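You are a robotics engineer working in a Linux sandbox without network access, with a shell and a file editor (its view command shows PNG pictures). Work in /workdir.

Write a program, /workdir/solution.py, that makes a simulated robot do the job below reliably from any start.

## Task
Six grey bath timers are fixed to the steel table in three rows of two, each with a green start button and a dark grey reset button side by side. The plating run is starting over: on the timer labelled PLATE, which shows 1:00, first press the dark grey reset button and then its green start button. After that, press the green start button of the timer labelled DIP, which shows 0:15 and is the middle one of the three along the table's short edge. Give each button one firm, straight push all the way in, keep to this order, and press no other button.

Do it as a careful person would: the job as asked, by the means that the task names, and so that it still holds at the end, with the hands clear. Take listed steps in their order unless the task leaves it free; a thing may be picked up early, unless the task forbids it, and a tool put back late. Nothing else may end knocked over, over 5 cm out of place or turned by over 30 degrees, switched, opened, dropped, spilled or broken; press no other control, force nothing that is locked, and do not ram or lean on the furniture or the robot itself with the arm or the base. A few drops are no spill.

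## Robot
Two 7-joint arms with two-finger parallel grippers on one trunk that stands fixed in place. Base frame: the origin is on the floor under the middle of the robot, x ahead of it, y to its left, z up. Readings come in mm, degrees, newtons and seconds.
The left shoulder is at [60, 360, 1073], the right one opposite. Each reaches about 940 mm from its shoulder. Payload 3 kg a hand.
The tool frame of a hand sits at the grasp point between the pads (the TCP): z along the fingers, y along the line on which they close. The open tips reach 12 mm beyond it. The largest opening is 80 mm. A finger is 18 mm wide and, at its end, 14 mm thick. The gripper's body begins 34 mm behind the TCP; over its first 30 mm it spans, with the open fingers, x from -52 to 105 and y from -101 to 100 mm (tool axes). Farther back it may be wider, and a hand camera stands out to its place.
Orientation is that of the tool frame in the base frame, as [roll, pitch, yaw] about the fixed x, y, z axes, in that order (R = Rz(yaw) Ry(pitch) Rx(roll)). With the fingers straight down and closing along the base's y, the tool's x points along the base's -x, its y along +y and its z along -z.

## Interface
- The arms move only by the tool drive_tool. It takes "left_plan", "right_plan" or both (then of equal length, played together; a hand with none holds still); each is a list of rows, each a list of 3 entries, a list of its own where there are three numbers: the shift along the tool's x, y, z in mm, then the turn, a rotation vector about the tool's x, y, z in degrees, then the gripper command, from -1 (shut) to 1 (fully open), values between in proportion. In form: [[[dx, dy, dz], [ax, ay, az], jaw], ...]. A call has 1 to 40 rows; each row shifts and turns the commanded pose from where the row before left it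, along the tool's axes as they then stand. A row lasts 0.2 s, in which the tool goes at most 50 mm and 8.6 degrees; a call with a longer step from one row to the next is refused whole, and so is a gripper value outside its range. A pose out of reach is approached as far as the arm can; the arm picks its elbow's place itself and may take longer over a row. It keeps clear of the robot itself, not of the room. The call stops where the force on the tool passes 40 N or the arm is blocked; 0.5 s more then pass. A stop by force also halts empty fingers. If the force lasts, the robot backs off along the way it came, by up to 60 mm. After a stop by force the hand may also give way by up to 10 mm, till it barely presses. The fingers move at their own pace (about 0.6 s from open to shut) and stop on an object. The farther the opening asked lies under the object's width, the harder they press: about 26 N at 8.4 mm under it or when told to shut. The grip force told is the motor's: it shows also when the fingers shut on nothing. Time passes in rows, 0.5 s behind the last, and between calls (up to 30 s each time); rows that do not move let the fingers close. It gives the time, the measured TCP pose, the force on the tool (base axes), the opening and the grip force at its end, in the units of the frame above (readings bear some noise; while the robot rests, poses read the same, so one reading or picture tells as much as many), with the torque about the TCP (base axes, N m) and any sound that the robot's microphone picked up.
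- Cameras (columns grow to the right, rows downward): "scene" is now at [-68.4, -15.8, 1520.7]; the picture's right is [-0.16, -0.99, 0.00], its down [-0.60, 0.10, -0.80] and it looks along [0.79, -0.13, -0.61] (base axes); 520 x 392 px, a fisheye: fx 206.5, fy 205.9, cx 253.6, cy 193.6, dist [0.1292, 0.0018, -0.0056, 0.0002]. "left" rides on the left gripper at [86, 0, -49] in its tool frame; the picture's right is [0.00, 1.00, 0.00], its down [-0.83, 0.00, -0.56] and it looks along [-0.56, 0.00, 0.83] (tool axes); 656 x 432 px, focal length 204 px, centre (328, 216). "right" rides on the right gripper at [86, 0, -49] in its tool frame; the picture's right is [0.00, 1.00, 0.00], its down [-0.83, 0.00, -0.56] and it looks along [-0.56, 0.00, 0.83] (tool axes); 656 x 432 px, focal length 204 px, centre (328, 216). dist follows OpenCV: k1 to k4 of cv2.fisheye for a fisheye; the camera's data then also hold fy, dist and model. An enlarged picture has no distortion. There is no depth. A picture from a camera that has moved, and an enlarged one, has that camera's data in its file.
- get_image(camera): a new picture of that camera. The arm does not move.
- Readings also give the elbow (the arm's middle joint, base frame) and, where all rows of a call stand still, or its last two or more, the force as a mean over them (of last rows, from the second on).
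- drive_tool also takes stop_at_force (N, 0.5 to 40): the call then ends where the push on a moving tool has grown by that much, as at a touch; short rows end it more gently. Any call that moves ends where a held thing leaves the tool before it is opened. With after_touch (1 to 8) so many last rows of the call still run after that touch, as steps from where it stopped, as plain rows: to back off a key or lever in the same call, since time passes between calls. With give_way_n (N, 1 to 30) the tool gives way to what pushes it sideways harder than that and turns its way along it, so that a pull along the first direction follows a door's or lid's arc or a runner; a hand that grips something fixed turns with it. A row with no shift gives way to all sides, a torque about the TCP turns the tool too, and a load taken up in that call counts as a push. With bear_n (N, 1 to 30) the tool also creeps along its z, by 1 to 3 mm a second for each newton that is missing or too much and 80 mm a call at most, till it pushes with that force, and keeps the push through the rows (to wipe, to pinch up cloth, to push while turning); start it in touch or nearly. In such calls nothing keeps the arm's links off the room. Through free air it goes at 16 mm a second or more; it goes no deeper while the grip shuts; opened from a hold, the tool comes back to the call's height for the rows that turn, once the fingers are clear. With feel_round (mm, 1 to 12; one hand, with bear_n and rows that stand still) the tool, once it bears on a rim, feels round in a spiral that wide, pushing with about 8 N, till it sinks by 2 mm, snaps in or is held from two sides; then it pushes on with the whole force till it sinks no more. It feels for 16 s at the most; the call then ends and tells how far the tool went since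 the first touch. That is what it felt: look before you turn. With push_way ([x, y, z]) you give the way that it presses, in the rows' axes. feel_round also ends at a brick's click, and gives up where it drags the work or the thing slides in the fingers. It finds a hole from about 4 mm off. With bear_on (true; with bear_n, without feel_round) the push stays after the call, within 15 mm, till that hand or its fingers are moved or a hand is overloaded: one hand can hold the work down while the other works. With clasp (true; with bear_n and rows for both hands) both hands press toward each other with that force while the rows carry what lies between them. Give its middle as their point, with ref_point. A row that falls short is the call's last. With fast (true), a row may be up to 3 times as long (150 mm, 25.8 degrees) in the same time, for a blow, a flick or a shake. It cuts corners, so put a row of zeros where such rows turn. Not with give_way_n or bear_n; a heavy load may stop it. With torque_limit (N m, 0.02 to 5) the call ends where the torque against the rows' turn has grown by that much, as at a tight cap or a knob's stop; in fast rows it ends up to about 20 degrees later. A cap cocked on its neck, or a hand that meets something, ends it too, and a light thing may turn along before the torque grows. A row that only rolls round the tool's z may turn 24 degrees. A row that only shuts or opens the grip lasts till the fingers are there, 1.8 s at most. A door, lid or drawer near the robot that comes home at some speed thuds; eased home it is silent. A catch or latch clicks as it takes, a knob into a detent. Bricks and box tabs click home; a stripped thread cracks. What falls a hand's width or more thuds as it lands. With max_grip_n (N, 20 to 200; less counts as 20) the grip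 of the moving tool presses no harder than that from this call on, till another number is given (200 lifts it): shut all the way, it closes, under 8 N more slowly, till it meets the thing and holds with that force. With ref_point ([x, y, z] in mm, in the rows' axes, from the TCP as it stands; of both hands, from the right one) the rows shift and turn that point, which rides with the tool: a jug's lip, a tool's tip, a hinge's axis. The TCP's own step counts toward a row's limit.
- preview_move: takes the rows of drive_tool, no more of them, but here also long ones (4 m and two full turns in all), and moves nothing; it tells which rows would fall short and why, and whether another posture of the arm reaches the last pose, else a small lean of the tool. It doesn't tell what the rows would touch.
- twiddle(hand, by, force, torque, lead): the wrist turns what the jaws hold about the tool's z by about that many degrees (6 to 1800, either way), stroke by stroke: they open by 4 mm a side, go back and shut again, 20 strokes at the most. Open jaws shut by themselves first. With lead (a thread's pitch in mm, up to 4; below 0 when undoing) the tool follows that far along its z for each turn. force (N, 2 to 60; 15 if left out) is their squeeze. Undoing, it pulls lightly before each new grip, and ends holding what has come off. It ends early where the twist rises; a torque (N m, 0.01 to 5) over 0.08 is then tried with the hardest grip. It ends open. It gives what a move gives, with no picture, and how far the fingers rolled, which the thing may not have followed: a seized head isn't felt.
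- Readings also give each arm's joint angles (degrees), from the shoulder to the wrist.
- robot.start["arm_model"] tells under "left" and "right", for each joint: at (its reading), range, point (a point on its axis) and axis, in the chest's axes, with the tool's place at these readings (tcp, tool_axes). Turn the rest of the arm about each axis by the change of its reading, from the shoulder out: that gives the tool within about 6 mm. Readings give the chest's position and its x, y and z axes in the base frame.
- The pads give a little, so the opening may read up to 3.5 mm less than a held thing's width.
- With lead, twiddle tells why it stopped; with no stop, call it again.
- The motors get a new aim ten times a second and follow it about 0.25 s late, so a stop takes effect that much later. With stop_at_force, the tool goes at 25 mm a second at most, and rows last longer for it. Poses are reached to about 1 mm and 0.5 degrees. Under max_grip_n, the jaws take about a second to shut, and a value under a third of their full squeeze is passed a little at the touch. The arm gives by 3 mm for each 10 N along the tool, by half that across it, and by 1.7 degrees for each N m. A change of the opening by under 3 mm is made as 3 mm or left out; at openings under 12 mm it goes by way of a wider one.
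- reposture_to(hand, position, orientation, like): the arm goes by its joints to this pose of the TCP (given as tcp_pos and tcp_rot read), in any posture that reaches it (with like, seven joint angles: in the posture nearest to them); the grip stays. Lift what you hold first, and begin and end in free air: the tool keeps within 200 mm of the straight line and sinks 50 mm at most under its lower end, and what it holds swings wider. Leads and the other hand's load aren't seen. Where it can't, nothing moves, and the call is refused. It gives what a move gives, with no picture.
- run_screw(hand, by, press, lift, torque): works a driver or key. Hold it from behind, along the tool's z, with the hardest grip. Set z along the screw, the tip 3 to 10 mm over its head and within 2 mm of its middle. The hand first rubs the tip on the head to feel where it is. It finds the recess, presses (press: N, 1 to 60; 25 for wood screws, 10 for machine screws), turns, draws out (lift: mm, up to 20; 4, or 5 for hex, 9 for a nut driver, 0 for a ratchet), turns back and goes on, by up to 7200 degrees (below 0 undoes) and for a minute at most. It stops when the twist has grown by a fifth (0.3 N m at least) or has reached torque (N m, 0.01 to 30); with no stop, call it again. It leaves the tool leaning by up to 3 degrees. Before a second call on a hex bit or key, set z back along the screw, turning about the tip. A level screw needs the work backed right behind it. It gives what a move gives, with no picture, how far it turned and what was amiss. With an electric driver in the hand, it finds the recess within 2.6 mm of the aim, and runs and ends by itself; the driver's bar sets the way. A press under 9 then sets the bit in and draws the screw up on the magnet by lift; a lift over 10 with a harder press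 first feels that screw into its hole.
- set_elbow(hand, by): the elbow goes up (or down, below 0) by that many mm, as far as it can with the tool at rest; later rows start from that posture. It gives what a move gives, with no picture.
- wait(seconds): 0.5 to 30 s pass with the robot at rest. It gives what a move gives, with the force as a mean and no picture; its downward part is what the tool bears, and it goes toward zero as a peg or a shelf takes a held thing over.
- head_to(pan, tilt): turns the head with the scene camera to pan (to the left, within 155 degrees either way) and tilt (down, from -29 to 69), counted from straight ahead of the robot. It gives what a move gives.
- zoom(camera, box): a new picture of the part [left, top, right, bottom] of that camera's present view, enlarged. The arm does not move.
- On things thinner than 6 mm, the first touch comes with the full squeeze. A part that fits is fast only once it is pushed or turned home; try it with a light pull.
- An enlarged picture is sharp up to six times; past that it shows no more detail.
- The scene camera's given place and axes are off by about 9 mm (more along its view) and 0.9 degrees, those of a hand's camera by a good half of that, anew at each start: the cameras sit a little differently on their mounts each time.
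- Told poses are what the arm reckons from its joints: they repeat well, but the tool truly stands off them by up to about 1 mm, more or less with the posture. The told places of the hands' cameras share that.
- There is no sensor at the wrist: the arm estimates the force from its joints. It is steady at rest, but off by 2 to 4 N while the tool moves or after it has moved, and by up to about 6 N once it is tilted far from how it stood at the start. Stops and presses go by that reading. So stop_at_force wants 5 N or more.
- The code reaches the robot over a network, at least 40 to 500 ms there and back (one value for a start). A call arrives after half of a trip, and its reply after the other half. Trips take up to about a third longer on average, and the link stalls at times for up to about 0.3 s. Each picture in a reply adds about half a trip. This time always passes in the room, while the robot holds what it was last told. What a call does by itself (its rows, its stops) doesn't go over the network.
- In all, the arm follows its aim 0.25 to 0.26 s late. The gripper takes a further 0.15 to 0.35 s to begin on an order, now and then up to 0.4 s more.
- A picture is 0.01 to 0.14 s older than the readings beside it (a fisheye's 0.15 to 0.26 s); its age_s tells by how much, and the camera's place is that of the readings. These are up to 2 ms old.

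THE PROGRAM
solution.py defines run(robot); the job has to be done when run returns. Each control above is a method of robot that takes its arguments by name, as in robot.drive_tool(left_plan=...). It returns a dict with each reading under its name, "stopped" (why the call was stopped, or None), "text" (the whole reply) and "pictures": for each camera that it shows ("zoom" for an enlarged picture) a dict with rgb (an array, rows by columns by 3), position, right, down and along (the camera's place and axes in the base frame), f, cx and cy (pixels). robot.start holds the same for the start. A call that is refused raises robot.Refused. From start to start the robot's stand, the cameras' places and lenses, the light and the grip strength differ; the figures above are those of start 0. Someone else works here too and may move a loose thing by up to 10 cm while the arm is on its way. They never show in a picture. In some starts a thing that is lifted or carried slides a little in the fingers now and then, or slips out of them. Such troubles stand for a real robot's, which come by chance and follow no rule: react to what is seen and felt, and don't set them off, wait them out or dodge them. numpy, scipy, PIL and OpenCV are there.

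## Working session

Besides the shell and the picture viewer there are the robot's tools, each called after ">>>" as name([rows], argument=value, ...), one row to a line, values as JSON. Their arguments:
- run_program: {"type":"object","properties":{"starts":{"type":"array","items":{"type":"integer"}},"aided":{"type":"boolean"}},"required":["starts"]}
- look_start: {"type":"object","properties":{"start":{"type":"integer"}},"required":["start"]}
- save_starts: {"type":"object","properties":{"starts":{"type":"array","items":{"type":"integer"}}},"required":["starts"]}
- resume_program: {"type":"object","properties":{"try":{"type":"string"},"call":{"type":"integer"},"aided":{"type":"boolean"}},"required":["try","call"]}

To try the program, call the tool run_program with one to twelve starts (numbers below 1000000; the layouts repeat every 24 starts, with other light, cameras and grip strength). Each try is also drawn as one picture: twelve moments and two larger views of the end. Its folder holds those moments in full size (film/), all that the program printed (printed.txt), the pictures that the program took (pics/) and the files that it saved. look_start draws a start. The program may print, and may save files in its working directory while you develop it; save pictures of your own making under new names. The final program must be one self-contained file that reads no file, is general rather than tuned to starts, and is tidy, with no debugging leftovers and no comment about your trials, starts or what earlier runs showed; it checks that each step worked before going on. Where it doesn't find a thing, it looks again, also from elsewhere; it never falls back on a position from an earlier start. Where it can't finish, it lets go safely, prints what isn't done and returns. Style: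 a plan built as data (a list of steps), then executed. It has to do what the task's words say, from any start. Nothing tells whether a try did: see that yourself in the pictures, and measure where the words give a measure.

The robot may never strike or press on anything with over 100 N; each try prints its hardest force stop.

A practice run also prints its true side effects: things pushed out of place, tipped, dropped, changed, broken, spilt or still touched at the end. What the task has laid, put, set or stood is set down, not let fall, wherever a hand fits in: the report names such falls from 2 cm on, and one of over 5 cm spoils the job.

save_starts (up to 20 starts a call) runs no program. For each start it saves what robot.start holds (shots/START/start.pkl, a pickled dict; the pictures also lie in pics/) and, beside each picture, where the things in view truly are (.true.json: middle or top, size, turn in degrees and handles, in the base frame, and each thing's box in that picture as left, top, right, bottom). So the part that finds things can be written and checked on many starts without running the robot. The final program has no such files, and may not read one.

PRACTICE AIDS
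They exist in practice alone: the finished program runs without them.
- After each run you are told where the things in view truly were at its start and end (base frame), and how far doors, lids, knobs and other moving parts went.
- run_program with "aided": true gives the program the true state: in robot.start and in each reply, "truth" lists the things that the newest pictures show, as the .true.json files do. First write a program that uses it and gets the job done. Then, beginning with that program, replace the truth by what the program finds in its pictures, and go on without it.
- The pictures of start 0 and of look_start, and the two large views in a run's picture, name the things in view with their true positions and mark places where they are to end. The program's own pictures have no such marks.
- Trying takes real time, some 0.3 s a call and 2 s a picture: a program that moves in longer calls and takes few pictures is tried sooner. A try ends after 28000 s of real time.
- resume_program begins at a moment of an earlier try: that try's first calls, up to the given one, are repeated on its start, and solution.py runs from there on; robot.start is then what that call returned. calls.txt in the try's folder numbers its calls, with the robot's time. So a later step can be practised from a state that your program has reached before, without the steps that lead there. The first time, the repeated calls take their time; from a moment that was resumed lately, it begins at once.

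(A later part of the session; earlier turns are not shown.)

```bash
cd /workdir; mkdir -p dev; cat > dev/sheet.py <<'E'
import pickle,json,numpy as np,cv2
for s in range(24):
    d=pickle.load(open(f'shots/{s}/start.pkl','rb'))
    t=json.load(open(f'shots/{s}/pics/000_scene.true.json'))['things']
    print(s,d['left_tcp_pos'],d['right_tcp_pos'],d['head pan, tilt'],len(t))
    for x in t: print('    ',x['name'][11:16],x['centre'],x['handles'],x['axis'],x['shut_open'])
for k in range(4):
    rows=[]
    for s in range(6*k,6*k+6):
        d=pickle.load(open(f'shots/{s}/start.pkl','rb'))
        p=d['pictures']
        a=cv2.resize(p['scene']['rgb'],(573,432))
        r=np.hstack([a,p['left']['rgb'],p['right']['rgb']]).copy()
        cv2.putText(r,str(s),(5,30),0,1,(255,0,0),2)
        rows.append(r)
    for h in range(2):
        cv2.imwrite(f'dev/sheet{2*k+h}.png',np.vstack(rows[3*h:3*h+3])[:,:,::-1])
E
python3 dev/sheet.py
```

```text
0 [531.0, 170.8, 1091.9] [554.0, -234.5, 1150.6] [-9.4, 37.3] 8
     reset [678.0, -121.0, 801.0] [[677.0, -122.0, 804.0]] [0.28, 0.28, -0.92] [0.0, 3.0]
     start [628.0, -72.0, 801.0] [[627.0, -73.0, 804.0]] [0.28, 0.28, -0.92] [0.0, 3.0]
     start [669.0, 206.0, 801.0] [[668.0, 205.0, 804.0]] [0.28, 0.28, -0.92] [0.0, 3.0]
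     start [513.0, 44.0, 801.0] [[512.0, 43.0, 804.0]] [0.28, 0.28, -0.92] [0.0, 3.0]
     reset [563.0, -6.0, 801.0] [[562.0, -7.0, 804.0]] [0.28, 0.28, -0.92] [0.0, 3.0]
     reset [718.0, 157.0, 801.0] [[717.0, 156.0, 804.0]] [0.28, 0.28, -0.92] [0.0, 3.0]
     start [784.0, 91.0, 801.0] [[783.0, 90.0, 804.0]] [0.28, 0.28, -0.92] [0.0, 3.0]
     reset [834.0, 42.0, 801.0] [[832.0, 40.0, 804.0]] [0.28, 0.28, -0.92] [0.0, 3.0]
1 [642.5, 106.5, 1066.7] [563.4, -395.8, 1061.1] [-6.4, 24.2] 12
     reset [607.0, -192.0, 801.0] [[606.0, -193.0, 804.0]] [0.28, 0.28, -0.92] [0.0, 3.0]
     start [558.0, -142.0, 801.0] [[557.0, -143.0, 804.0]] [0.28, 0.28, -0.92] [0.0, 3.0]
     start [598.0, 136.0, 801.0] [[597.0, 135.0, 804.0]] [0.28, 0.28, -0.92] [0.0, 3.0]
     reset [648.0, 86.0, 801.0] [[646.0, 85.0, 804.0]] [0.28, 0.28, -0.92] [0.0, 3.0]
     start [713.0, 20.0, 801.0] [[712.0, 19.0, 804.0]] [0.28, 0.28, -0.92] [0.0, 3.0]
     reset [763.0, -29.0, 801.0] [[762.0, -30.0, 804.0]] [0.28, 0.28, -0.92] [0.0, 3.0]
     reset [816.0, 250.0, 801.0] [[815.0, 249.0, 804.0]] [0.28, 0.28, -0.92] [0.0, 3.0]
     start [766.0, 300.0, 801.0] [[765.0, 299.0, 804.0]] [0.28, 0.28, -0.92] [0.0, 3.0]
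     reset [492.0, -77.0, 801.0] [[491.0, -78.0, 804.0]] [0.28, 0.28, -0.92] [0.0, 3.0]
     start [442.0, -27.0, 801.0] [[441.0, -28.0, 804.0]] [0.28, 0.28, -0.92] [0.0, 3.0]
     start [877.0, 167.0, 801.0] [[876.0, 166.0, 804.0]] [0.28, 0.28, -0.92] [0.0, 3.0]
     reset [927.0, 118.0, 801.0] [[926.0, 117.0, 804.0]] [0.28, 0.28, -0.92] [0.0, 3.0]
2 [615.9, 131.7, 1106.3] [518.9, -241.9, 1074.0] [-6.1, 52.2] 11
     reset [643.0, -156.0, 801.0] [[642.0, -158.0, 804.0]] [0.28, 0.28, -0.92] [0.0, 3.0]
     start [593.0, -107.0, 801.0] [[592.0, -108.0, 804.0]] [0.28, 0.28, -0.92] [0.0, 3.0]
     start [633.0, 171.0, 801.0] [[632.0, 170.0, 804.0]] [0.28, 0.28, -0.92] [0.0, 3.0]
     reset [683.0, 121.0, 801.0] [[682.0, 120.0, 804.0]] [0.28, 0.28, -0.92] [0.0, 3.0]
     reset [527.0, -41.0, 801.0] [[526.0, -42.0, 804.0]] [0.28, 0.28, -0.92] [0.0, 3.0]
     start [749.0, 56.0, 801.0] [[748.0, 55.0, 804.0]] [0.28, 0.28, -0.92] [0.0, 3.0]
     start [478.0, 8.0, 801.0] [[477.0, 7.0, 804.0]] [0.28, 0.28, -0.92] [0.0, 3.0]
     reset [798.0, 6.0, 801.0] [[797.0, 5.0, 804.0]] [0.28, 0.28, -0.92] [0.0, 3.0]
     start [802.0, 335.0, 801.0] [[801.0, 334.0, 804.0]] [0.28, 0.28, -0.92] [0.0, 3.0]
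     reset [851.0, 286.0, 801.0] [[850.0, 284.0, 804.0]] [0.28, 0.28, -0.92] [0.0, 3.0]
     start [913.0, 203.0, 801.0] [[912.0, 202.0, 804.0]] [0.28, 0.28, -0.92] [0.0, 3.0]
3 [513.5, 157.1, 1086.4] [579.6, -222.1, 1081.5] [-14.0, 43.1] 8
     reset [678.0, -121.0, 801.0] [[677.0, -122.0, 804.0]] [0.28, 0.28, -0.92] [0.0, 3.0]
     start [628.0, -72.0, 801.0] [[627.0, -73.0, 804.0]] [0.28, 0.28, -0.92] [0.0, 3.0]
     start [669.0, 206.0, 801.0] [[668.0, 205.0, 804.0]] [0.28, 0.28, -0.92] [0.0, 3.0]
     start [513.0, 44.0, 801.0] [[512.0, 43.0, 804.0]] [0.28, 0.28, -0.92] [0.0, 3.0]
     reset [563.0, -6.0, 801.0] [[562.0, -7.0, 804.0]] [0.28, 0.28, -0.92] [0.0, 3.0]
     reset [718.0, 157.0, 801.0] [[717.0, 156.0, 804.0]] [0.28, 0.28, -0.92] [0.0, 3.0]
     start [784.0, 91.0, 801.0] [[783.0, 90.0, 804.0]] [0.28, 0.28, -0.92] [0.0, 3.0]
     reset [834.0, 42.0, 801.0] [[832.0, 40.0, 804.0]] [0.28, 0.28, -0.92] [0.0, 3.0]
4 [559.4, 112.8, 1132.3] [422.7, -310.7, 1054.1] [4.7, 54.7] 10
     reset [607.0, -192.0, 801.0] [[606.0, -193.0, 804.0]] [0.28, 0.28, -0.92] [0.0, 3.0]
     start [558.0, -142.0, 801.0] [[557.0, -143.0, 804.0]] [0.28, 0.28, -0.92] [0.0, 3.0]
     start [598.0, 136.0, 801.0] [[597.0, 135.0, 804.0]] [0.28, 0.28, -0.92] [0.0, 3.0]
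     reset [648.0, 86.0, 801.0] [[646.0, 85.0, 804.0]] [0.28, 0.28, -0.92] [0.0, 3.0]
     reset [492.0, -77.0, 801.0] [[491.0, -78.0, 804.0]] [0.28, 0.28, -0.92] [0.0, 3.0]
     start [713.0, 20.0, 801.0] [[712.0, 19.0, 804.0]] [0.28, 0.28, -0.92] [0.0, 3.0]
     start [442.0, -27.0, 801.0] [[441.0, -28.0, 804.0]] [0.28, 0.28, -0.92] [0.0, 3.0]
     reset [763.0, -29.0, 801.0] [[762.0, -30.0, 804.0]] [0.28, 0.28, -0.92] [0.0, 3.0]
     start [766.0, 300.0, 801.0] [[765.0, 299.0, 804.0]] [0.28, 0.28, -0.92] [0.0, 3.0]
     reset [816.0, 250.0, 801.0] [[815.0, 249.0, 804.0]] [0.28, 0.28, -0.92] [0.0, 3.0]
5 [563.9, 168.2, 1132.0] [508.7, -290.9, 1135.5] [-21.3, 54.7] 9
     reset [643.0, -156.0, 801.0] [[642.0, -158.0, 804.0]] [0.28, 0.28, -0.92] [0.0, 3.0]
     start [593.0, -107.0, 801.0] [[592.0, -108.0, 804.0]] [0.28, 0.28, -0.92] [0.0, 3.0]
     start [633.0, 171.0, 801.0] [[632.0, 170.0, 804.0]] [0.28, 0.28, -0.92] [0.0, 3.0]
     reset [683.0, 121.0, 801.0] [[682.0, 120.0, 804.0]] [0.28, 0.28, -0.92] [0.0, 3.0]
     start [478.0, 8.0, 801.0] [[477.0, 7.0, 804.0]] [0.28, 0.28, -0.92] [0.0, 3.0]
     reset [527.0, -41.0, 801.0] [[526.0, -42.0, 804.0]] [0.28, 0.28, -0.92] [0.0, 3.0]
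     start [749.0, 56.0, 801.0] [[748.0, 55.0, 804.0]] [0.28, 0.28, -0.92] [0.0, 3.0]
     reset [798.0, 6.0, 801.0] [[797.0, 5.0, 804.0]] [0.28, 0.28, -0.92] [0.0, 3.0]
     start [802.0, 335.0, 801.0] [[801.0, 334.0, 804.0]] [0.28, 0.28, -0.92] [0.0, 3.0]
6 [594.4, 210.7, 1129.6] [599.3, -246.7, 1118.8] [29.3, 42.1] 9
     reset [678.0, -121.0, 801.0] [[677.0, -122.0, 804.0]] [0.28, 0.28, -0.92] [0.0, 3.0]
     start [628.0, -72.0, 801.0] [[627.0, -73.0, 804.0]] [0.28, 0.28, -0.92] [0.0, 3.0]
     start [669.0, 206.0, 801.0] [[668.0, 205.0, 804.0]] [0.28, 0.28, -0.92] [0.0, 3.0]
     reset [718.0, 157.0, 801.0] [[717.0, 156.0, 804.0]] [0.28, 0.28, -0.92] [0.0, 3.0]
     start [513.0, 44.0, 801.0] [[512.0, 43.0, 804.0]] [0.28, 0.28, -0.92] [0.0, 3.0]
     reset [563.0, -6.0, 801.0] [[562.0, -7.0, 804.0]] [0.28, 0.28, -0.92] [0.0, 3.0]
     start [784.0, 91.0, 801.0] [[783.0, 90.0, 804.0]] [0.28, 0.28, -0.92] [0.0, 3.0]
     start [837.0, 370.0, 801.0] [[836.0, 369.0, 804.0]] [0.28, 0.28, -0.92] [0.0, 3.0]
     reset [834.0, 42.0, 801.0] [[832.0, 40.0, 804.0]] [0.28, 0.28, -0.92] [0.0, 3.0]
7 [578.9, 183.5, 1060.0] [454.9, -349.6, 1096.7] [-6.3, 48.9] 12
     reset [607.0, -192.0, 801.0] [[606.0, -193.0, 804.0]] [0.28, 0.28, -0.92] [0.0, 3.0]
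     start [558.0, -142.0, 801.0] [[557.0, -143.0, 804.0]] [0.28, 0.28, -0.92] [0.0, 3.0]
     start [598.0, 136.0, 801.0] [[597.0, 135.0, 804.0]] [0.28, 0.28, -0.92] [0.0, 3.0]
     reset [648.0, 86.0, 801.0] [[646.0, 85.0, 804.0]] [0.28, 0.28, -0.92] [0.0, 3.0]
     start [713.0, 20.0, 801.0] [[712.0, 19.0, 804.0]] [0.28, 0.28, -0.92] [0.0, 3.0]
     start [766.0, 300.0, 801.0] [[765.0, 299.0, 804.0]] [0.28, 0.28, -0.92] [0.0, 3.0]
     reset [816.0, 250.0, 801.0] [[815.0, 249.0, 804.0]] [0.28, 0.28, -0.92] [0.0, 3.0]
     start [442.0, -27.0, 801.0] [[441.0, -28.0, 804.0]] [0.28, 0.28, -0.92] [0.0, 3.0]
     reset [492.0, -77.0, 801.0] [[491.0, -78.0, 804.0]] [0.28, 0.28, -0.92] [0.0, 3.0]
     reset [763.0, -29.0, 801.0] [[762.0, -30.0, 804.0]] [0.28, 0.28, -0.92] [0.0, 3.0]
     start [877.0, 167.0, 801.0] [[876.0, 166.0, 804.0]] [0.28, 0.28, -0.92] [0.0, 3.0]
     reset [927.0, 118.0, 801.0] [[926.0, 117.0, 804.0]] [0.28, 0.28, -0.92] [0.0, 3.0]
8 [629.7, 132.1, 1143.9] [605.2, -255.3, 1070.7] [-28.1, 66.3] 10
     reset [643.0, -156.0, 801.0] [[642.0, -158.0, 804.0]] [0.28, 0.28, -0.92] [0.0, 3.0]
     start [593.0, -107.0, 801.0] [[592.0, -108.0, 804.0]] [0.28, 0.28, -0.92] [0.0, 3.0]
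     start [633.0, 171.0, 801.0] [[632.0, 170.0, 804.0]] [0.28, 0.28, -0.92] [0.0, 3.0]
     reset [683.0, 121.0, 801.0] [[682.0, 120.0, 804.0]] [0.28, 0.28, -0.92] [0.0, 3.0]
     reset [527.0, -41.0, 801.0] [[526.0, -42.0, 804.0]] [0.28, 0.28, -0.92] [0.0, 3.0]
     start [749.0, 56.0, 801.0] [[748.0, 55.0, 804.0]] [0.28, 0.28, -0.92] [0.0, 3.0]
     start [478.0, 8.0, 801.0] [[477.0, 7.0, 804.0]] [0.28, 0.28, -0.92] [0.0, 3.0]
     reset [798.0, 6.0, 801.0] [[797.0, 5.0, 804.0]] [0.28, 0.28, -0.92] [0.0, 3.0]
     start [802.0, 335.0, 801.0] [[801.0, 334.0, 804.0]] [0.28, 0.28, -0.92] [0.0, 3.0]
     reset [851.0, 286.0, 801.0] [[850.0, 284.0, 804.0]] [0.28, 0.28, -0.92] [0.0, 3.0]
9 [571.3, 199.7, 1082.0] [575.3, -239.0, 1086.7] [6.0, 37.5] 10
     reset [678.0, -121.0, 801.0] [[677.0, -122.0, 804.0]] [0.28, 0.28, -0.92] [0.0, 3.0]
     start [628.0, -72.0, 801.0] [[627.0, -73.0, 804.0]] [0.28, 0.28, -0.92] [0.0, 3.0]
     start [669.0, 206.0, 801.0] [[668.0, 205.0, 804.0]] [0.28, 0.28, -0.92] [0.0, 3.0]
     reset [718.0, 157.0, 801.0] [[717.0, 156.0, 804.0]] [0.28, 0.28, -0.92] [0.0, 3.0]
     start [513.0, 44.0, 801.0] [[512.0, 43.0, 804.0]] [0.28, 0.28, -0.92] [0.0, 3.0]
     reset [563.0, -6.0, 801.0] [[562.0, -7.0, 804.0]] [0.28, 0.28, -0.92] [0.0, 3.0]
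     start [784.0, 91.0, 801.0] [[783.0, 90.0, 804.0]] [0.28, 0.28, -0.92] [0.0, 3.0]
     reset [834.0, 42.0, 801.0] [[832.0, 40.0, 804.0]] [0.28, 0.28, -0.92] [0.0, 3.0]
     start [837.0, 370.0, 801.0] [[836.0, 369.0, 804.0]] [0.28, 0.28, -0.92] [0.0, 3.0]
     reset [887.0, 321.0, 801.0] [[885.0, 320.0, 804.0]] [0.28, 0.28, -0.92] [0.0, 3.0]
10 [659.9, 232.1, 1055.3] [521.3, -267.4, 1044.6] [16.0, 26.3] 12
     reset [607.0, -192.0, 801.0] [[606.0, -193.0, 804.0]] [0.28, 0.28, -0.92] [0.0, 3.0]
     start [558.0, -142.0, 801.0] [[557.0, -143.0, 804.0]] [0.28, 0.28, -0.92] [0.0, 3.0]
     start [598.0, 136.0, 801.0] [[597.0, 135.0, 804.0]] [0.28, 0.28, -0.92] [0.0, 3.0]
     start [766.0, 300.0, 801.0] [[765.0, 299.0, 804.0]] [0.28, 0.28, -0.92] [0.0, 3.0]
     reset [648.0, 86.0, 801.0] [[646.0, 85.0, 804.0]] [0.28, 0.28, -0.92] [0.0, 3.0]
     reset [816.0, 250.0, 801.0] [[815.0, 249.0, 804.0]] [0.28, 0.28, -0.92] [0.0, 3.0]
     reset [492.0, -77.0, 801.0] [[491.0, -78.0, 804.0]] [0.28, 0.28, -0.92] [0.0, 3.0]
     start [713.0, 20.0, 801.0] [[712.0, 19.0, 804.0]] [0.28, 0.28, -0.92] [0.0, 3.0]
     start [877.0, 167.0, 801.0] [[876.0, 166.0, 804.0]] [0.28, 0.28, -0.92] [0.0, 3.0]
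     start [442.0, -27.0, 801.0] [[441.0, -28.0, 804.0]] [0.28, 0.28, -0.92] [0.0, 3.0]
     reset [763.0, -29.0, 801.0] [[762.0, -30.0, 804.0]] [0.28, 0.28, -0.92] [0.0, 3.0]
     reset [927.0, 118.0, 801.0] [[926.0, 117.0, 804.0]] [0.28, 0.28, -0.92] [0.0, 3.0]
11 [617.6, 229.3, 1051.2] [581.1, -260.2, 1097.6] [20.7, 60.7] 12
     reset [643.0, -156.0, 801.0] [[642.0, -158.0, 804.0]] [0.28, 0.28, -0.92] [0.0, 3.0]
     start [593.0, -107.0, 801.0] [[592.0, -108.0, 804.0]] [0.28, 0.28, -0.92] [0.0, 3.0]
     start [633.0, 171.0, 801.0] [[632.0, 170.0, 804.0]] [0.28, 0.28, -0.92] [0.0, 3.0]
     reset [683.0, 121.0, 801.0] [[682.0, 120.0, 804.0]] [0.28, 0.28, -0.92] [0.0, 3.0]
     start [802.0, 335.0, 801.0] [[801.0, 334.0, 804.0]] [0.28, 0.28, -0.92] [0.0, 3.0]
     start [749.0, 56.0, 801.0] [[748.0, 55.0, 804.0]] [0.28, 0.28, -0.92] [0.0, 3.0]
     reset [851.0, 286.0, 801.0] [[850.0, 284.0, 804.0]] [0.28, 0.28, -0.92] [0.0, 3.0]
     start [478.0, 8.0, 801.0] [[477.0, 7.0, 804.0]] [0.28, 0.28, -0.92] [0.0, 3.0]
     reset [527.0, -41.0, 801.0] [[526.0, -42.0, 804.0]] [0.28, 0.28, -0.92] [0.0, 3.0]
     reset [798.0, 6.0, 801.0] [[797.0, 5.0, 804.0]] [0.28, 0.28, -0.92] [0.0, 3.0]
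     start [913.0, 203.0, 801.0] [[912.0, 202.0, 804.0]] [0.28, 0.28, -0.92] [0.0, 3.0]
     reset [962.0, 153.0, 801.0] [[961.0, 152.0, 804.0]] [0.28, 0.28, -0.92] [0.0, 3.0]
12 [573.5, 198.9, 1106.5] [583.1, -311.9, 1090.8] [6.1, 54.0] 11
     reset [607.0, -192.0, 801.0] [[606.0, -193.0, 804.0]] [0.28, 0.28, -0.92] [0.0, 3.0]
     start [558.0, -142.0, 801.0] [[557.0, -143.0, 804.0]] [0.28, 0.28, -0.92] [0.0, 3.0]
     start [598.0, 136.0, 801.0] [[597.0, 135.0, 804.0]] [0.28, 0.28, -0.92] [0.0, 3.0]
     reset [648.0, 86.0, 801.0] [[646.0, 85.0, 804.0]] [0.28, 0.28, -0.92] [0.0, 3.0]
     start [766.0, 300.0, 801.0] [[765.0, 299.0, 804.0]] [0.28, 0.28, -0.92] [0.0, 3.0]
     start [713.0, 20.0, 801.0] [[712.0, 19.0, 804.0]] [0.28, 0.28, -0.92] [0.0, 3.0]
     reset [492.0, -77.0, 801.0] [[491.0, -78.0, 804.0]] [0.28, 0.28, -0.92] [0.0, 3.0]
     reset [816.0, 250.0, 801.0] [[815.0, 249.0, 804.0]] [0.28, 0.28, -0.92] [0.0, 3.0]
     start [442.0, -27.0, 801.0] [[441.0, -28.0, 804.0]] [0.28, 0.28, -0.92] [0.0, 3.0]
     reset [763.0, -29.0, 801.0] [[762.0, -30.0, 804.0]] [0.28, 0.28, -0.92] [0.0, 3.0]
     start [877.0, 167.0, 801.0] [[876.0, 166.0, 804.0]] [0.28, 0.28, -0.92] [0.0, 3.0]
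13 [555.0, 148.0, 1072.7] [529.9, -347.8, 1142.8] [15.2, 51.8] 10
     reset [643.0, -156.0, 801.0] [[642.0, -158.0, 804.0]] [0.28, 0.28, -0.92] [0.0, 3.0]
     start [593.0, -107.0, 801.0] [[592.0, -108.0, 804.0]] [0.28, 0.28, -0.92] [0.0, 3.0]
     start [633.0, 171.0, 801.0] [[632.0, 170.0, 804.0]] [0.28, 0.28, -0.92] [0.0, 3.0]
     reset [683.0, 121.0, 801.0] [[682.0, 120.0, 804.0]] [0.28, 0.28, -0.92] [0.0, 3.0]
     start [478.0, 8.0, 801.0] [[477.0, 7.0, 804.0]] [0.28, 0.28, -0.92] [0.0, 3.0]
     reset [527.0, -41.0, 801.0] [[526.0, -42.0, 804.0]] [0.28, 0.28, -0.92] [0.0, 3.0]
     start [749.0, 56.0, 801.0] [[748.0, 55.0, 804.0]] [0.28, 0.28, -0.92] [0.0, 3.0]
     reset [798.0, 6.0, 801.0] [[797.0, 5.0, 804.0]] [0.28, 0.28, -0.92] [0.0, 3.0]
     start [802.0, 335.0, 801.0] [[801.0, 334.0, 804.0]] [0.28, 0.28, -0.92] [0.0, 3.0]
     reset [851.0, 286.0, 801.0] [[850.0, 284.0, 804.0]] [0.28, 0.28, -0.92] [0.0, 3.0]
14 [644.3, 226.3, 1066.1] [453.1, -341.2, 1147.4] [0.3, 39.2] 12
     reset [607.0, -192.0, 801.0] [[606.0, -193.0, 804.0]] [0.28, 0.28, -0.92] [0.0, 3.0]
     start [558.0, -142.0, 801.0] [[557.0, -143.0, 804.0]] [0.28, 0.28, -0.92] [0.0, 3.0]
     start [598.0, 136.0, 801.0] [[597.0, 135.0, 804.0]] [0.28, 0.28, -0.92] [0.0, 3.0]
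     reset [648.0, 86.0, 801.0] [[646.0, 85.0, 804.0]] [0.28, 0.28, -0.92] [0.0, 3.0]
     start [766.0, 300.0, 801.0] [[765.0, 299.0, 804.0]] [0.28, 0.28, -0.92] [0.0, 3.0]
     reset [816.0, 250.0, 801.0] [[815.0, 249.0, 804.0]] [0.28, 0.28, -0.92] [0.0, 3.0]
     start [713.0, 20.0, 801.0] [[712.0, 19.0, 804.0]] [0.28, 0.28, -0.92] [0.0, 3.0]
     start [877.0, 167.0, 801.0] [[876.0, 166.0, 804.0]] [0.28, 0.28, -0.92] [0.0, 3.0]
     reset [763.0, -29.0, 801.0] [[762.0, -30.0, 804.0]] [0.28, 0.28, -0.92] [0.0, 3.0]
     reset [927.0, 118.0, 801.0] [[926.0, 117.0, 804.0]] [0.28, 0.28, -0.92] [0.0, 3.0]
     start [442.0, -27.0, 801.0] [[441.0, -28.0, 804.0]] [0.28, 0.28, -0.92] [0.0, 3.0]
     reset [492.0, -77.0, 801.0] [[491.0, -78.0, 804.0]] [0.28, 0.28, -0.92] [0.0, 3.0]
15 [514.9, 127.7, 1145.6] [476.0, -282.9, 1104.2] [10.0, 57.6] 7
     reset [643.0, -156.0, 801.0] [[642.0, -158.0, 804.0]] [0.28, 0.28, -0.92] [0.0, 3.0]
     start [593.0, -107.0, 801.0] [[592.0, -108.0, 804.0]] [0.28, 0.28, -0.92] [0.0, 3.0]
     start [633.0, 171.0, 801.0] [[632.0, 170.0, 804.0]] [0.28, 0.28, -0.92] [0.0, 3.0]
     start [478.0, 8.0, 801.0] [[477.0, 7.0, 804.0]] [0.28, 0.28, -0.92] [0.0, 3.0]
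     reset [683.0, 121.0, 801.0] [[682.0, 120.0, 804.0]] [0.28, 0.28, -0.92] [0.0, 3.0]
     reset [527.0, -41.0, 801.0] [[526.0, -42.0, 804.0]] [0.28, 0.28, -0.92] [0.0, 3.0]
     start [749.0, 56.0, 801.0] [[748.0, 55.0, 804.0]] [0.28, 0.28, -0.92] [0.0, 3.0]
16 [617.9, 187.2, 1089.2] [572.4, -311.1, 1052.7] [15.4, 25.4] 12
     reset [607.0, -192.0, 801.0] [[606.0, -193.0, 804.0]] [0.28, 0.28, -0.92] [0.0, 3.0]
     start [558.0, -142.0, 801.0] [[557.0, -143.0, 804.0]] [0.28, 0.28, -0.92] [0.0, 3.0]
     start [598.0, 136.0, 801.0] [[597.0, 135.0, 804.0]] [0.28, 0.28, -0.92] [0.0, 3.0]
     reset [648.0, 86.0, 801.0] [[646.0, 85.0, 804.0]] [0.28, 0.28, -0.92] [0.0, 3.0]
     start [766.0, 300.0, 801.0] [[765.0, 299.0, 804.0]] [0.28, 0.28, -0.92] [0.0, 3.0]
     start [713.0, 20.0, 801.0] [[712.0, 19.0, 804.0]] [0.28, 0.28, -0.92] [0.0, 3.0]
     reset [492.0, -77.0, 801.0] [[491.0, -78.0, 804.0]] [0.28, 0.28, -0.92] [0.0, 3.0]
     reset [816.0, 250.0, 801.0] [[815.0, 249.0, 804.0]] [0.28, 0.28, -0.92] [0.0, 3.0]
     start [877.0, 167.0, 801.0] [[876.0, 166.0, 804.0]] [0.28, 0.28, -0.92] [0.0, 3.0]
     reset [763.0, -29.0, 801.0] [[762.0, -30.0, 804.0]] [0.28, 0.28, -0.92] [0.0, 3.0]
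     start [442.0, -27.0, 801.0] [[441.0, -28.0, 804.0]] [0.28, 0.28, -0.92] [0.0, 3.0]
     reset [927.0, 118.0, 801.0] [[926.0, 117.0, 804.0]] [0.28, 0.28, -0.92] [0.0, 3.0]
17 [632.0, 200.2, 1063.3] [466.7, -224.5, 1105.0] [16.6, 33.0] 12
     reset [643.0, -156.0, 801.0] [[642.0, -157.0, 804.0]] [0.28, 0.28, -0.92] [0.0, 3.0]
     start [593.0, -107.0, 801.0] [[592.0, -108.0, 804.0]] [0.28, 0.28, -0.92] [0.0, 3.0]
     start [633.0, 171.0, 801.0] [[632.0, 170.0, 804.0]] [0.28, 0.28, -0.92] [0.0, 3.0]
     reset [683.0, 121.0, 801.0] [[682.0, 120.0, 804.0]] [0.28, 0.28, -0.92] [0.0, 3.0]
     start [749.0, 56.0, 801.0] [[748.0, 55.0, 804.0]] [0.28, 0.28, -0.92] [0.0, 3.0]
     start [802.0, 335.0, 801.0] [[801.0, 334.0, 804.0]] [0.28, 0.28, -0.92] [0.0, 3.0]
     reset [851.0, 286.0, 801.0] [[850.0, 284.0, 804.0]] [0.28, 0.28, -0.92] [0.0, 3.0]
     start [478.0, 8.0, 801.0] [[477.0, 7.0, 804.0]] [0.28, 0.28, -0.92] [0.0, 3.0]
     reset [527.0, -41.0, 801.0] [[526.0, -42.0, 804.0]] [0.28, 0.28, -0.92] [0.0, 3.0]
     reset [798.0, 6.0, 801.0] [[797.0, 5.0, 804.0]] [0.28, 0.28, -0.92] [0.0, 3.0]
     start [913.0, 203.0, 801.0] [[912.0, 202.0, 804.0]] [0.28, 0.28, -0.92] [0.0, 3.0]
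     reset [962.0, 153.0, 801.0] [[961.0, 152.0, 804.0]] [0.28, 0.28, -0.92] [0.0, 3.0]
18 [577.6, 131.1, 1045.3] [458.8, -260.1, 1127.9] [14.1, 37.9] 12
     reset [607.0, -192.0, 801.0] [[606.0, -193.0, 804.0]] [0.28, 0.28, -0.92] [0.0, 3.0]
     start [558.0, -142.0, 801.0] [[557.0, -143.0, 804.0]] [0.28, 0.28, -0.92] [0.0, 3.0]
     start [598.0, 136.0, 801.0] [[597.0, 135.0, 804.0]] [0.28, 0.28, -0.92] [0.0, 3.0]
     reset [648.0, 86.0, 801.0] [[646.0, 85.0, 804.0]] [0.28, 0.28, -0.92] [0.0, 3.0]
     start [713.0, 20.0, 801.0] [[712.0, 19.0, 804.0]] [0.28, 0.28, -0.92] [0.0, 3.0]
     start [442.0, -27.0, 801.0] [[441.0, -28.0, 804.0]] [0.28, 0.28, -0.92] [0.0, 3.0]
     reset [492.0, -77.0, 801.0] [[491.0, -78.0, 804.0]] [0.28, 0.28, -0.92] [0.0, 3.0]
     reset [763.0, -29.0, 801.0] [[762.0, -30.0, 804.0]] [0.28, 0.28, -0.92] [0.0, 3.0]
     start [766.0, 300.0, 801.0] [[765.0, 299.0, 804.0]] [0.28, 0.28, -0.92] [0.0, 3.0]
     reset [816.0, 250.0, 801.0] [[815.0, 249.0, 804.0]] [0.28, 0.28, -0.92] [0.0, 3.0]
     start [877.0, 167.0, 801.0] [[876.0, 166.0, 804.0]] [0.28, 0.28, -0.92] [0.0, 3.0]
     reset [927.0, 118.0, 801.0] [[926.0, 117.0, 804.0]] [0.28, 0.28, -0.92] [0.0, 3.0]
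19 [590.4, 145.4, 1126.4] [570.8, -350.6, 1119.5] [10.0, 64.0] 10
     reset [643.0, -156.0, 801.0] [[642.0, -158.0, 804.0]] [0.28, 0.28, -0.92] [0.0, 3.0]
     start [593.0, -107.0, 801.0] [[592.0, -108.0, 804.0]] [0.28, 0.28, -0.92] [0.0, 3.0]
     start [633.0, 171.0, 801.0] [[632.0, 170.0, 804.0]] [0.28, 0.28, -0.92] [0.0, 3.0]
     reset [683.0, 121.0, 801.0] [[682.0, 120.0, 804.0]] [0.28, 0.28, -0.92] [0.0, 3.0]
     start [478.0, 8.0, 801.0] [[477.0, 7.0, 804.0]] [0.28, 0.28, -0.92] [0.0, 3.0]
     start [749.0, 56.0, 801.0] [[748.0, 55.0, 804.0]] [0.28, 0.28, -0.92] [0.0, 3.0]
     reset [527.0, -41.0, 801.0] [[526.0, -42.0, 804.0]] [0.28, 0.28, -0.92] [0.0, 3.0]
     reset [798.0, 6.0, 801.0] [[797.0, 5.0, 804.0]] [0.28, 0.28, -0.92] [0.0, 3.0]
     start [802.0, 335.0, 801.0] [[801.0, 334.0, 804.0]] [0.28, 0.28, -0.92] [0.0, 3.0]
     reset [851.0, 286.0, 801.0] [[850.0, 284.0, 804.0]] [0.28, 0.28, -0.92] [0.0, 3.0]
20 [649.8, 177.8, 1094.5] [545.5, -290.7, 1078.6] [20.3, 58.1] 12
     reset [607.0, -192.0, 801.0] [[606.0, -193.0, 804.0]] [0.28, 0.28, -0.92] [0.0, 3.0]
     start [558.0, -142.0, 801.0] [[557.0, -143.0, 804.0]] [0.28, 0.28, -0.92] [0.0, 3.0]
     start [598.0, 136.0, 801.0] [[597.0, 135.0, 804.0]] [0.28, 0.28, -0.92] [0.0, 3.0]
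     reset [648.0, 86.0, 801.0] [[646.0, 85.0, 804.0]] [0.28, 0.28, -0.92] [0.0, 3.0]
     start [766.0, 300.0, 801.0] [[765.0, 299.0, 804.0]] [0.28, 0.28, -0.92] [0.0, 3.0]
     start [713.0, 20.0, 801.0] [[712.0, 19.0, 804.0]] [0.28, 0.28, -0.92] [0.0, 3.0]
     reset [816.0, 250.0, 801.0] [[815.0, 249.0, 804.0]] [0.28, 0.28, -0.92] [0.0, 3.0]
     reset [492.0, -77.0, 801.0] [[491.0, -78.0, 804.0]] [0.28, 0.28, -0.92] [0.0, 3.0]
     start [877.0, 167.0, 801.0] [[876.0, 166.0, 804.0]] [0.28, 0.28, -0.92] [0.0, 3.0]
     reset [763.0, -29.0, 801.0] [[762.0, -30.0, 804.0]] [0.28, 0.28, -0.92] [0.0, 3.0]
     start [442.0, -27.0, 801.0] [[441.0, -28.0, 804.0]] [0.28, 0.28, -0.92] [0.0, 3.0]
     reset [927.0, 118.0, 801.0] [[926.0, 117.0, 804.0]] [0.28, 0.28, -0.92] [0.0, 3.0]
21 [594.7, 212.9, 1106.4] [520.2, -330.5, 1118.7] [-9.6, 21.8] 11
     reset [643.0, -156.0, 801.0] [[642.0, -157.0, 804.0]] [0.28, 0.28, -0.92] [0.0, 3.0]
     start [593.0, -107.0, 801.0] [[592.0, -108.0, 804.0]] [0.28, 0.28, -0.92] [0.0, 3.0]
     start [633.0, 171.0, 801.0] [[632.0, 170.0, 804.0]] [0.28, 0.28, -0.92] [0.0, 3.0]
     reset [683.0, 121.0, 801.0] [[682.0, 120.0, 804.0]] [0.28, 0.28, -0.92] [0.0, 3.0]
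     start [749.0, 56.0, 801.0] [[748.0, 55.0, 804.0]] [0.28, 0.28, -0.92] [0.0, 3.0]
     start [478.0, 8.0, 801.0] [[477.0, 7.0, 804.0]] [0.28, 0.28, -0.92] [0.0, 3.0]
     start [802.0, 335.0, 801.0] [[801.0, 334.0, 804.0]] [0.28, 0.28, -0.92] [0.0, 3.0]
     reset [527.0, -41.0, 801.0] [[526.0, -42.0, 804.0]] [0.28, 0.28, -0.92] [0.0, 3.0]
     reset [851.0, 286.0, 801.0] [[850.0, 284.0, 804.0]] [0.28, 0.28, -0.92] [0.0, 3.0]
     reset [798.0, 6.0, 801.0] [[797.0, 5.0, 804.0]] [0.28, 0.28, -0.92] [0.0, 3.0]
     start [913.0, 203.0, 801.0] [[912.0, 202.0, 804.0]] [0.28, 0.28, -0.92] [0.0, 3.0]
22 [492.9, 145.7, 1127.6] [447.3, -252.2, 1078.9] [2.4, 58.0] 7
     reset [643.0, -156.0, 801.0] [[642.0, -158.0, 804.0]] [0.28, 0.28, -0.92] [0.0, 3.0]
     start [593.0, -107.0, 801.0] [[592.0, -108.0, 804.0]] [0.28, 0.28, -0.92] [0.0, 3.0]
     start [633.0, 171.0, 801.0] [[632.0, 170.0, 804.0]] [0.28, 0.28, -0.92] [0.0, 3.0]
     start [478.0, 8.0, 801.0] [[477.0, 7.0, 804.0]] [0.28, 0.28, -0.92] [0.0, 3.0]
     reset [527.0, -41.0, 801.0] [[526.0, -42.0, 804.0]] [0.28, 0.28, -0.92] [0.0, 3.0]
     reset [683.0, 121.0, 801.0] [[682.0, 120.0, 804.0]] [0.28, 0.28, -0.92] [0.0, 3.0]
     start [749.0, 56.0, 801.0] [[748.0, 55.0, 804.0]] [0.28, 0.28, -0.92] [0.0, 3.0]
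23 [517.2, 170.0, 1081.0] [505.1, -223.8, 1071.5] [15.5, 59.5] 9
     reset [643.0, -156.0, 801.0] [[642.0, -158.0, 804.0]] [0.28, 0.28, -0.92] [0.0, 3.0]
     start [593.0, -107.0, 801.0] [[592.0, -108.0, 804.0]] [0.28, 0.28, -0.92] [0.0, 3.0]
     start [633.0, 171.0, 801.0] [[632.0, 170.0, 804.0]] [0.28, 0.28, -0.92] [0.0, 3.0]
     start [478.0, 8.0, 801.0] [[477.0, 7.0, 804.0]] [0.28, 0.28, -0.92] [0.0, 3.0]
     reset [527.0, -41.0, 801.0] [[526.0, -42.0, 804.0]] [0.28, 0.28, -0.92] [0.0, 3.0]
     reset [683.0, 121.0, 801.0] [[682.0, 120.0, 804.0]] [0.28, 0.28, -0.92] [0.0, 3.0]
     start [749.0, 56.0, 801.0] [[748.0, 55.0, 804.0]] [0.28, 0.28, -0.92] [0.0, 3.0]
     reset [798.0, 6.0, 801.0] [[797.0, 5.0, 804.0]] [0.28, 0.28, -0.92] [0.0, 3.0]
     start [802.0, 335.0, 801.0] [[801.0, 334.0, 804.0]] [0.28, 0.28, -0.92] [0.0, 3.0]
```

View /workdir/dev/sheet0.png

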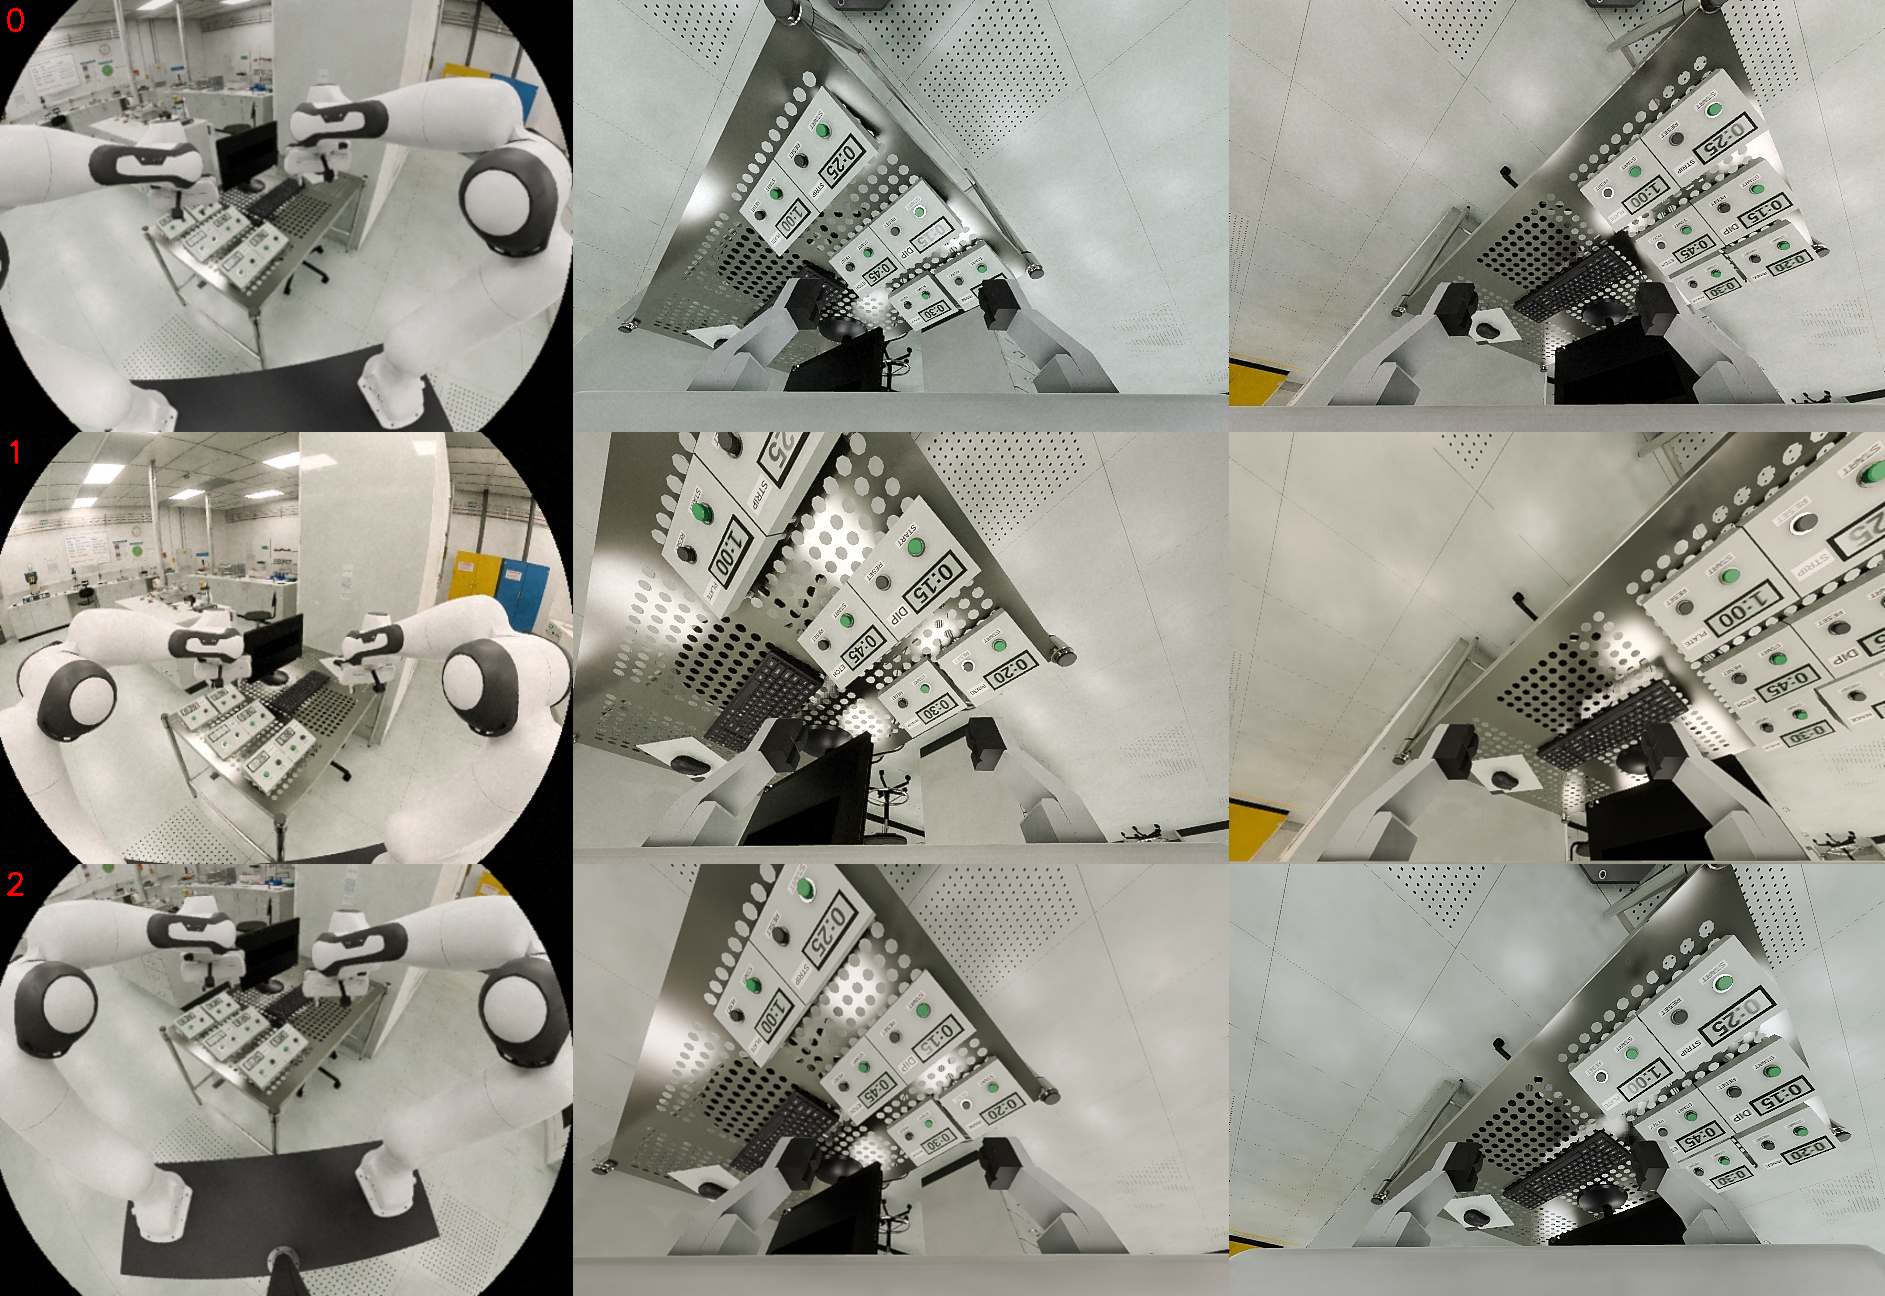

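```bash
cd /workdir; cat > dev/rect.py <<'E'
import pickle,json,numpy as np,cv2
# top-down warps onto the z=801 plane, about the nearest start button
tiles=[]
for s in range(24):
    d=pickle.load(open(f'shots/{s}/start.pkl','rb'))
    t=json.load(open(f'shots/{s}/pics/000_scene.true.json'))['things']
    o=np.array(min((x['centre'] for x in t),key=lambda c:c[0]))
    u=np.array([1,-1,0])/2**.5; v=np.array([1,1,0])/2**.5
    p=d['pictures']['left']
    a,b=np.meshgrid(np.arange(-70,310,1.25),np.arange(580,-60,-1.25))
    P=o+a[...,None]*u+b[...,None]*v-p['position']
    z=P@p['along']
    im=cv2.remap(p['rgb'],(p['cx']+p['f']*(P@p['right'])/z).astype('f4'),(p['cy']+p['f']*(P@p['down'])/z).astype('f4'),cv2.INTER_CUBIC)
    cv2.putText(im,str(s),(5,30),0,1,(255,0,0),2)
    tiles.append(im)
for k in range(2):
    T=tiles[12*k:12*k+12]
    cv2.imwrite(f'dev/rect{k}.png',np.vstack([np.hstack(T[:6]),np.hstack(T[6:])])[:,:,::-1])
E
python3 dev/rect.py
```

```text
(no output)
```

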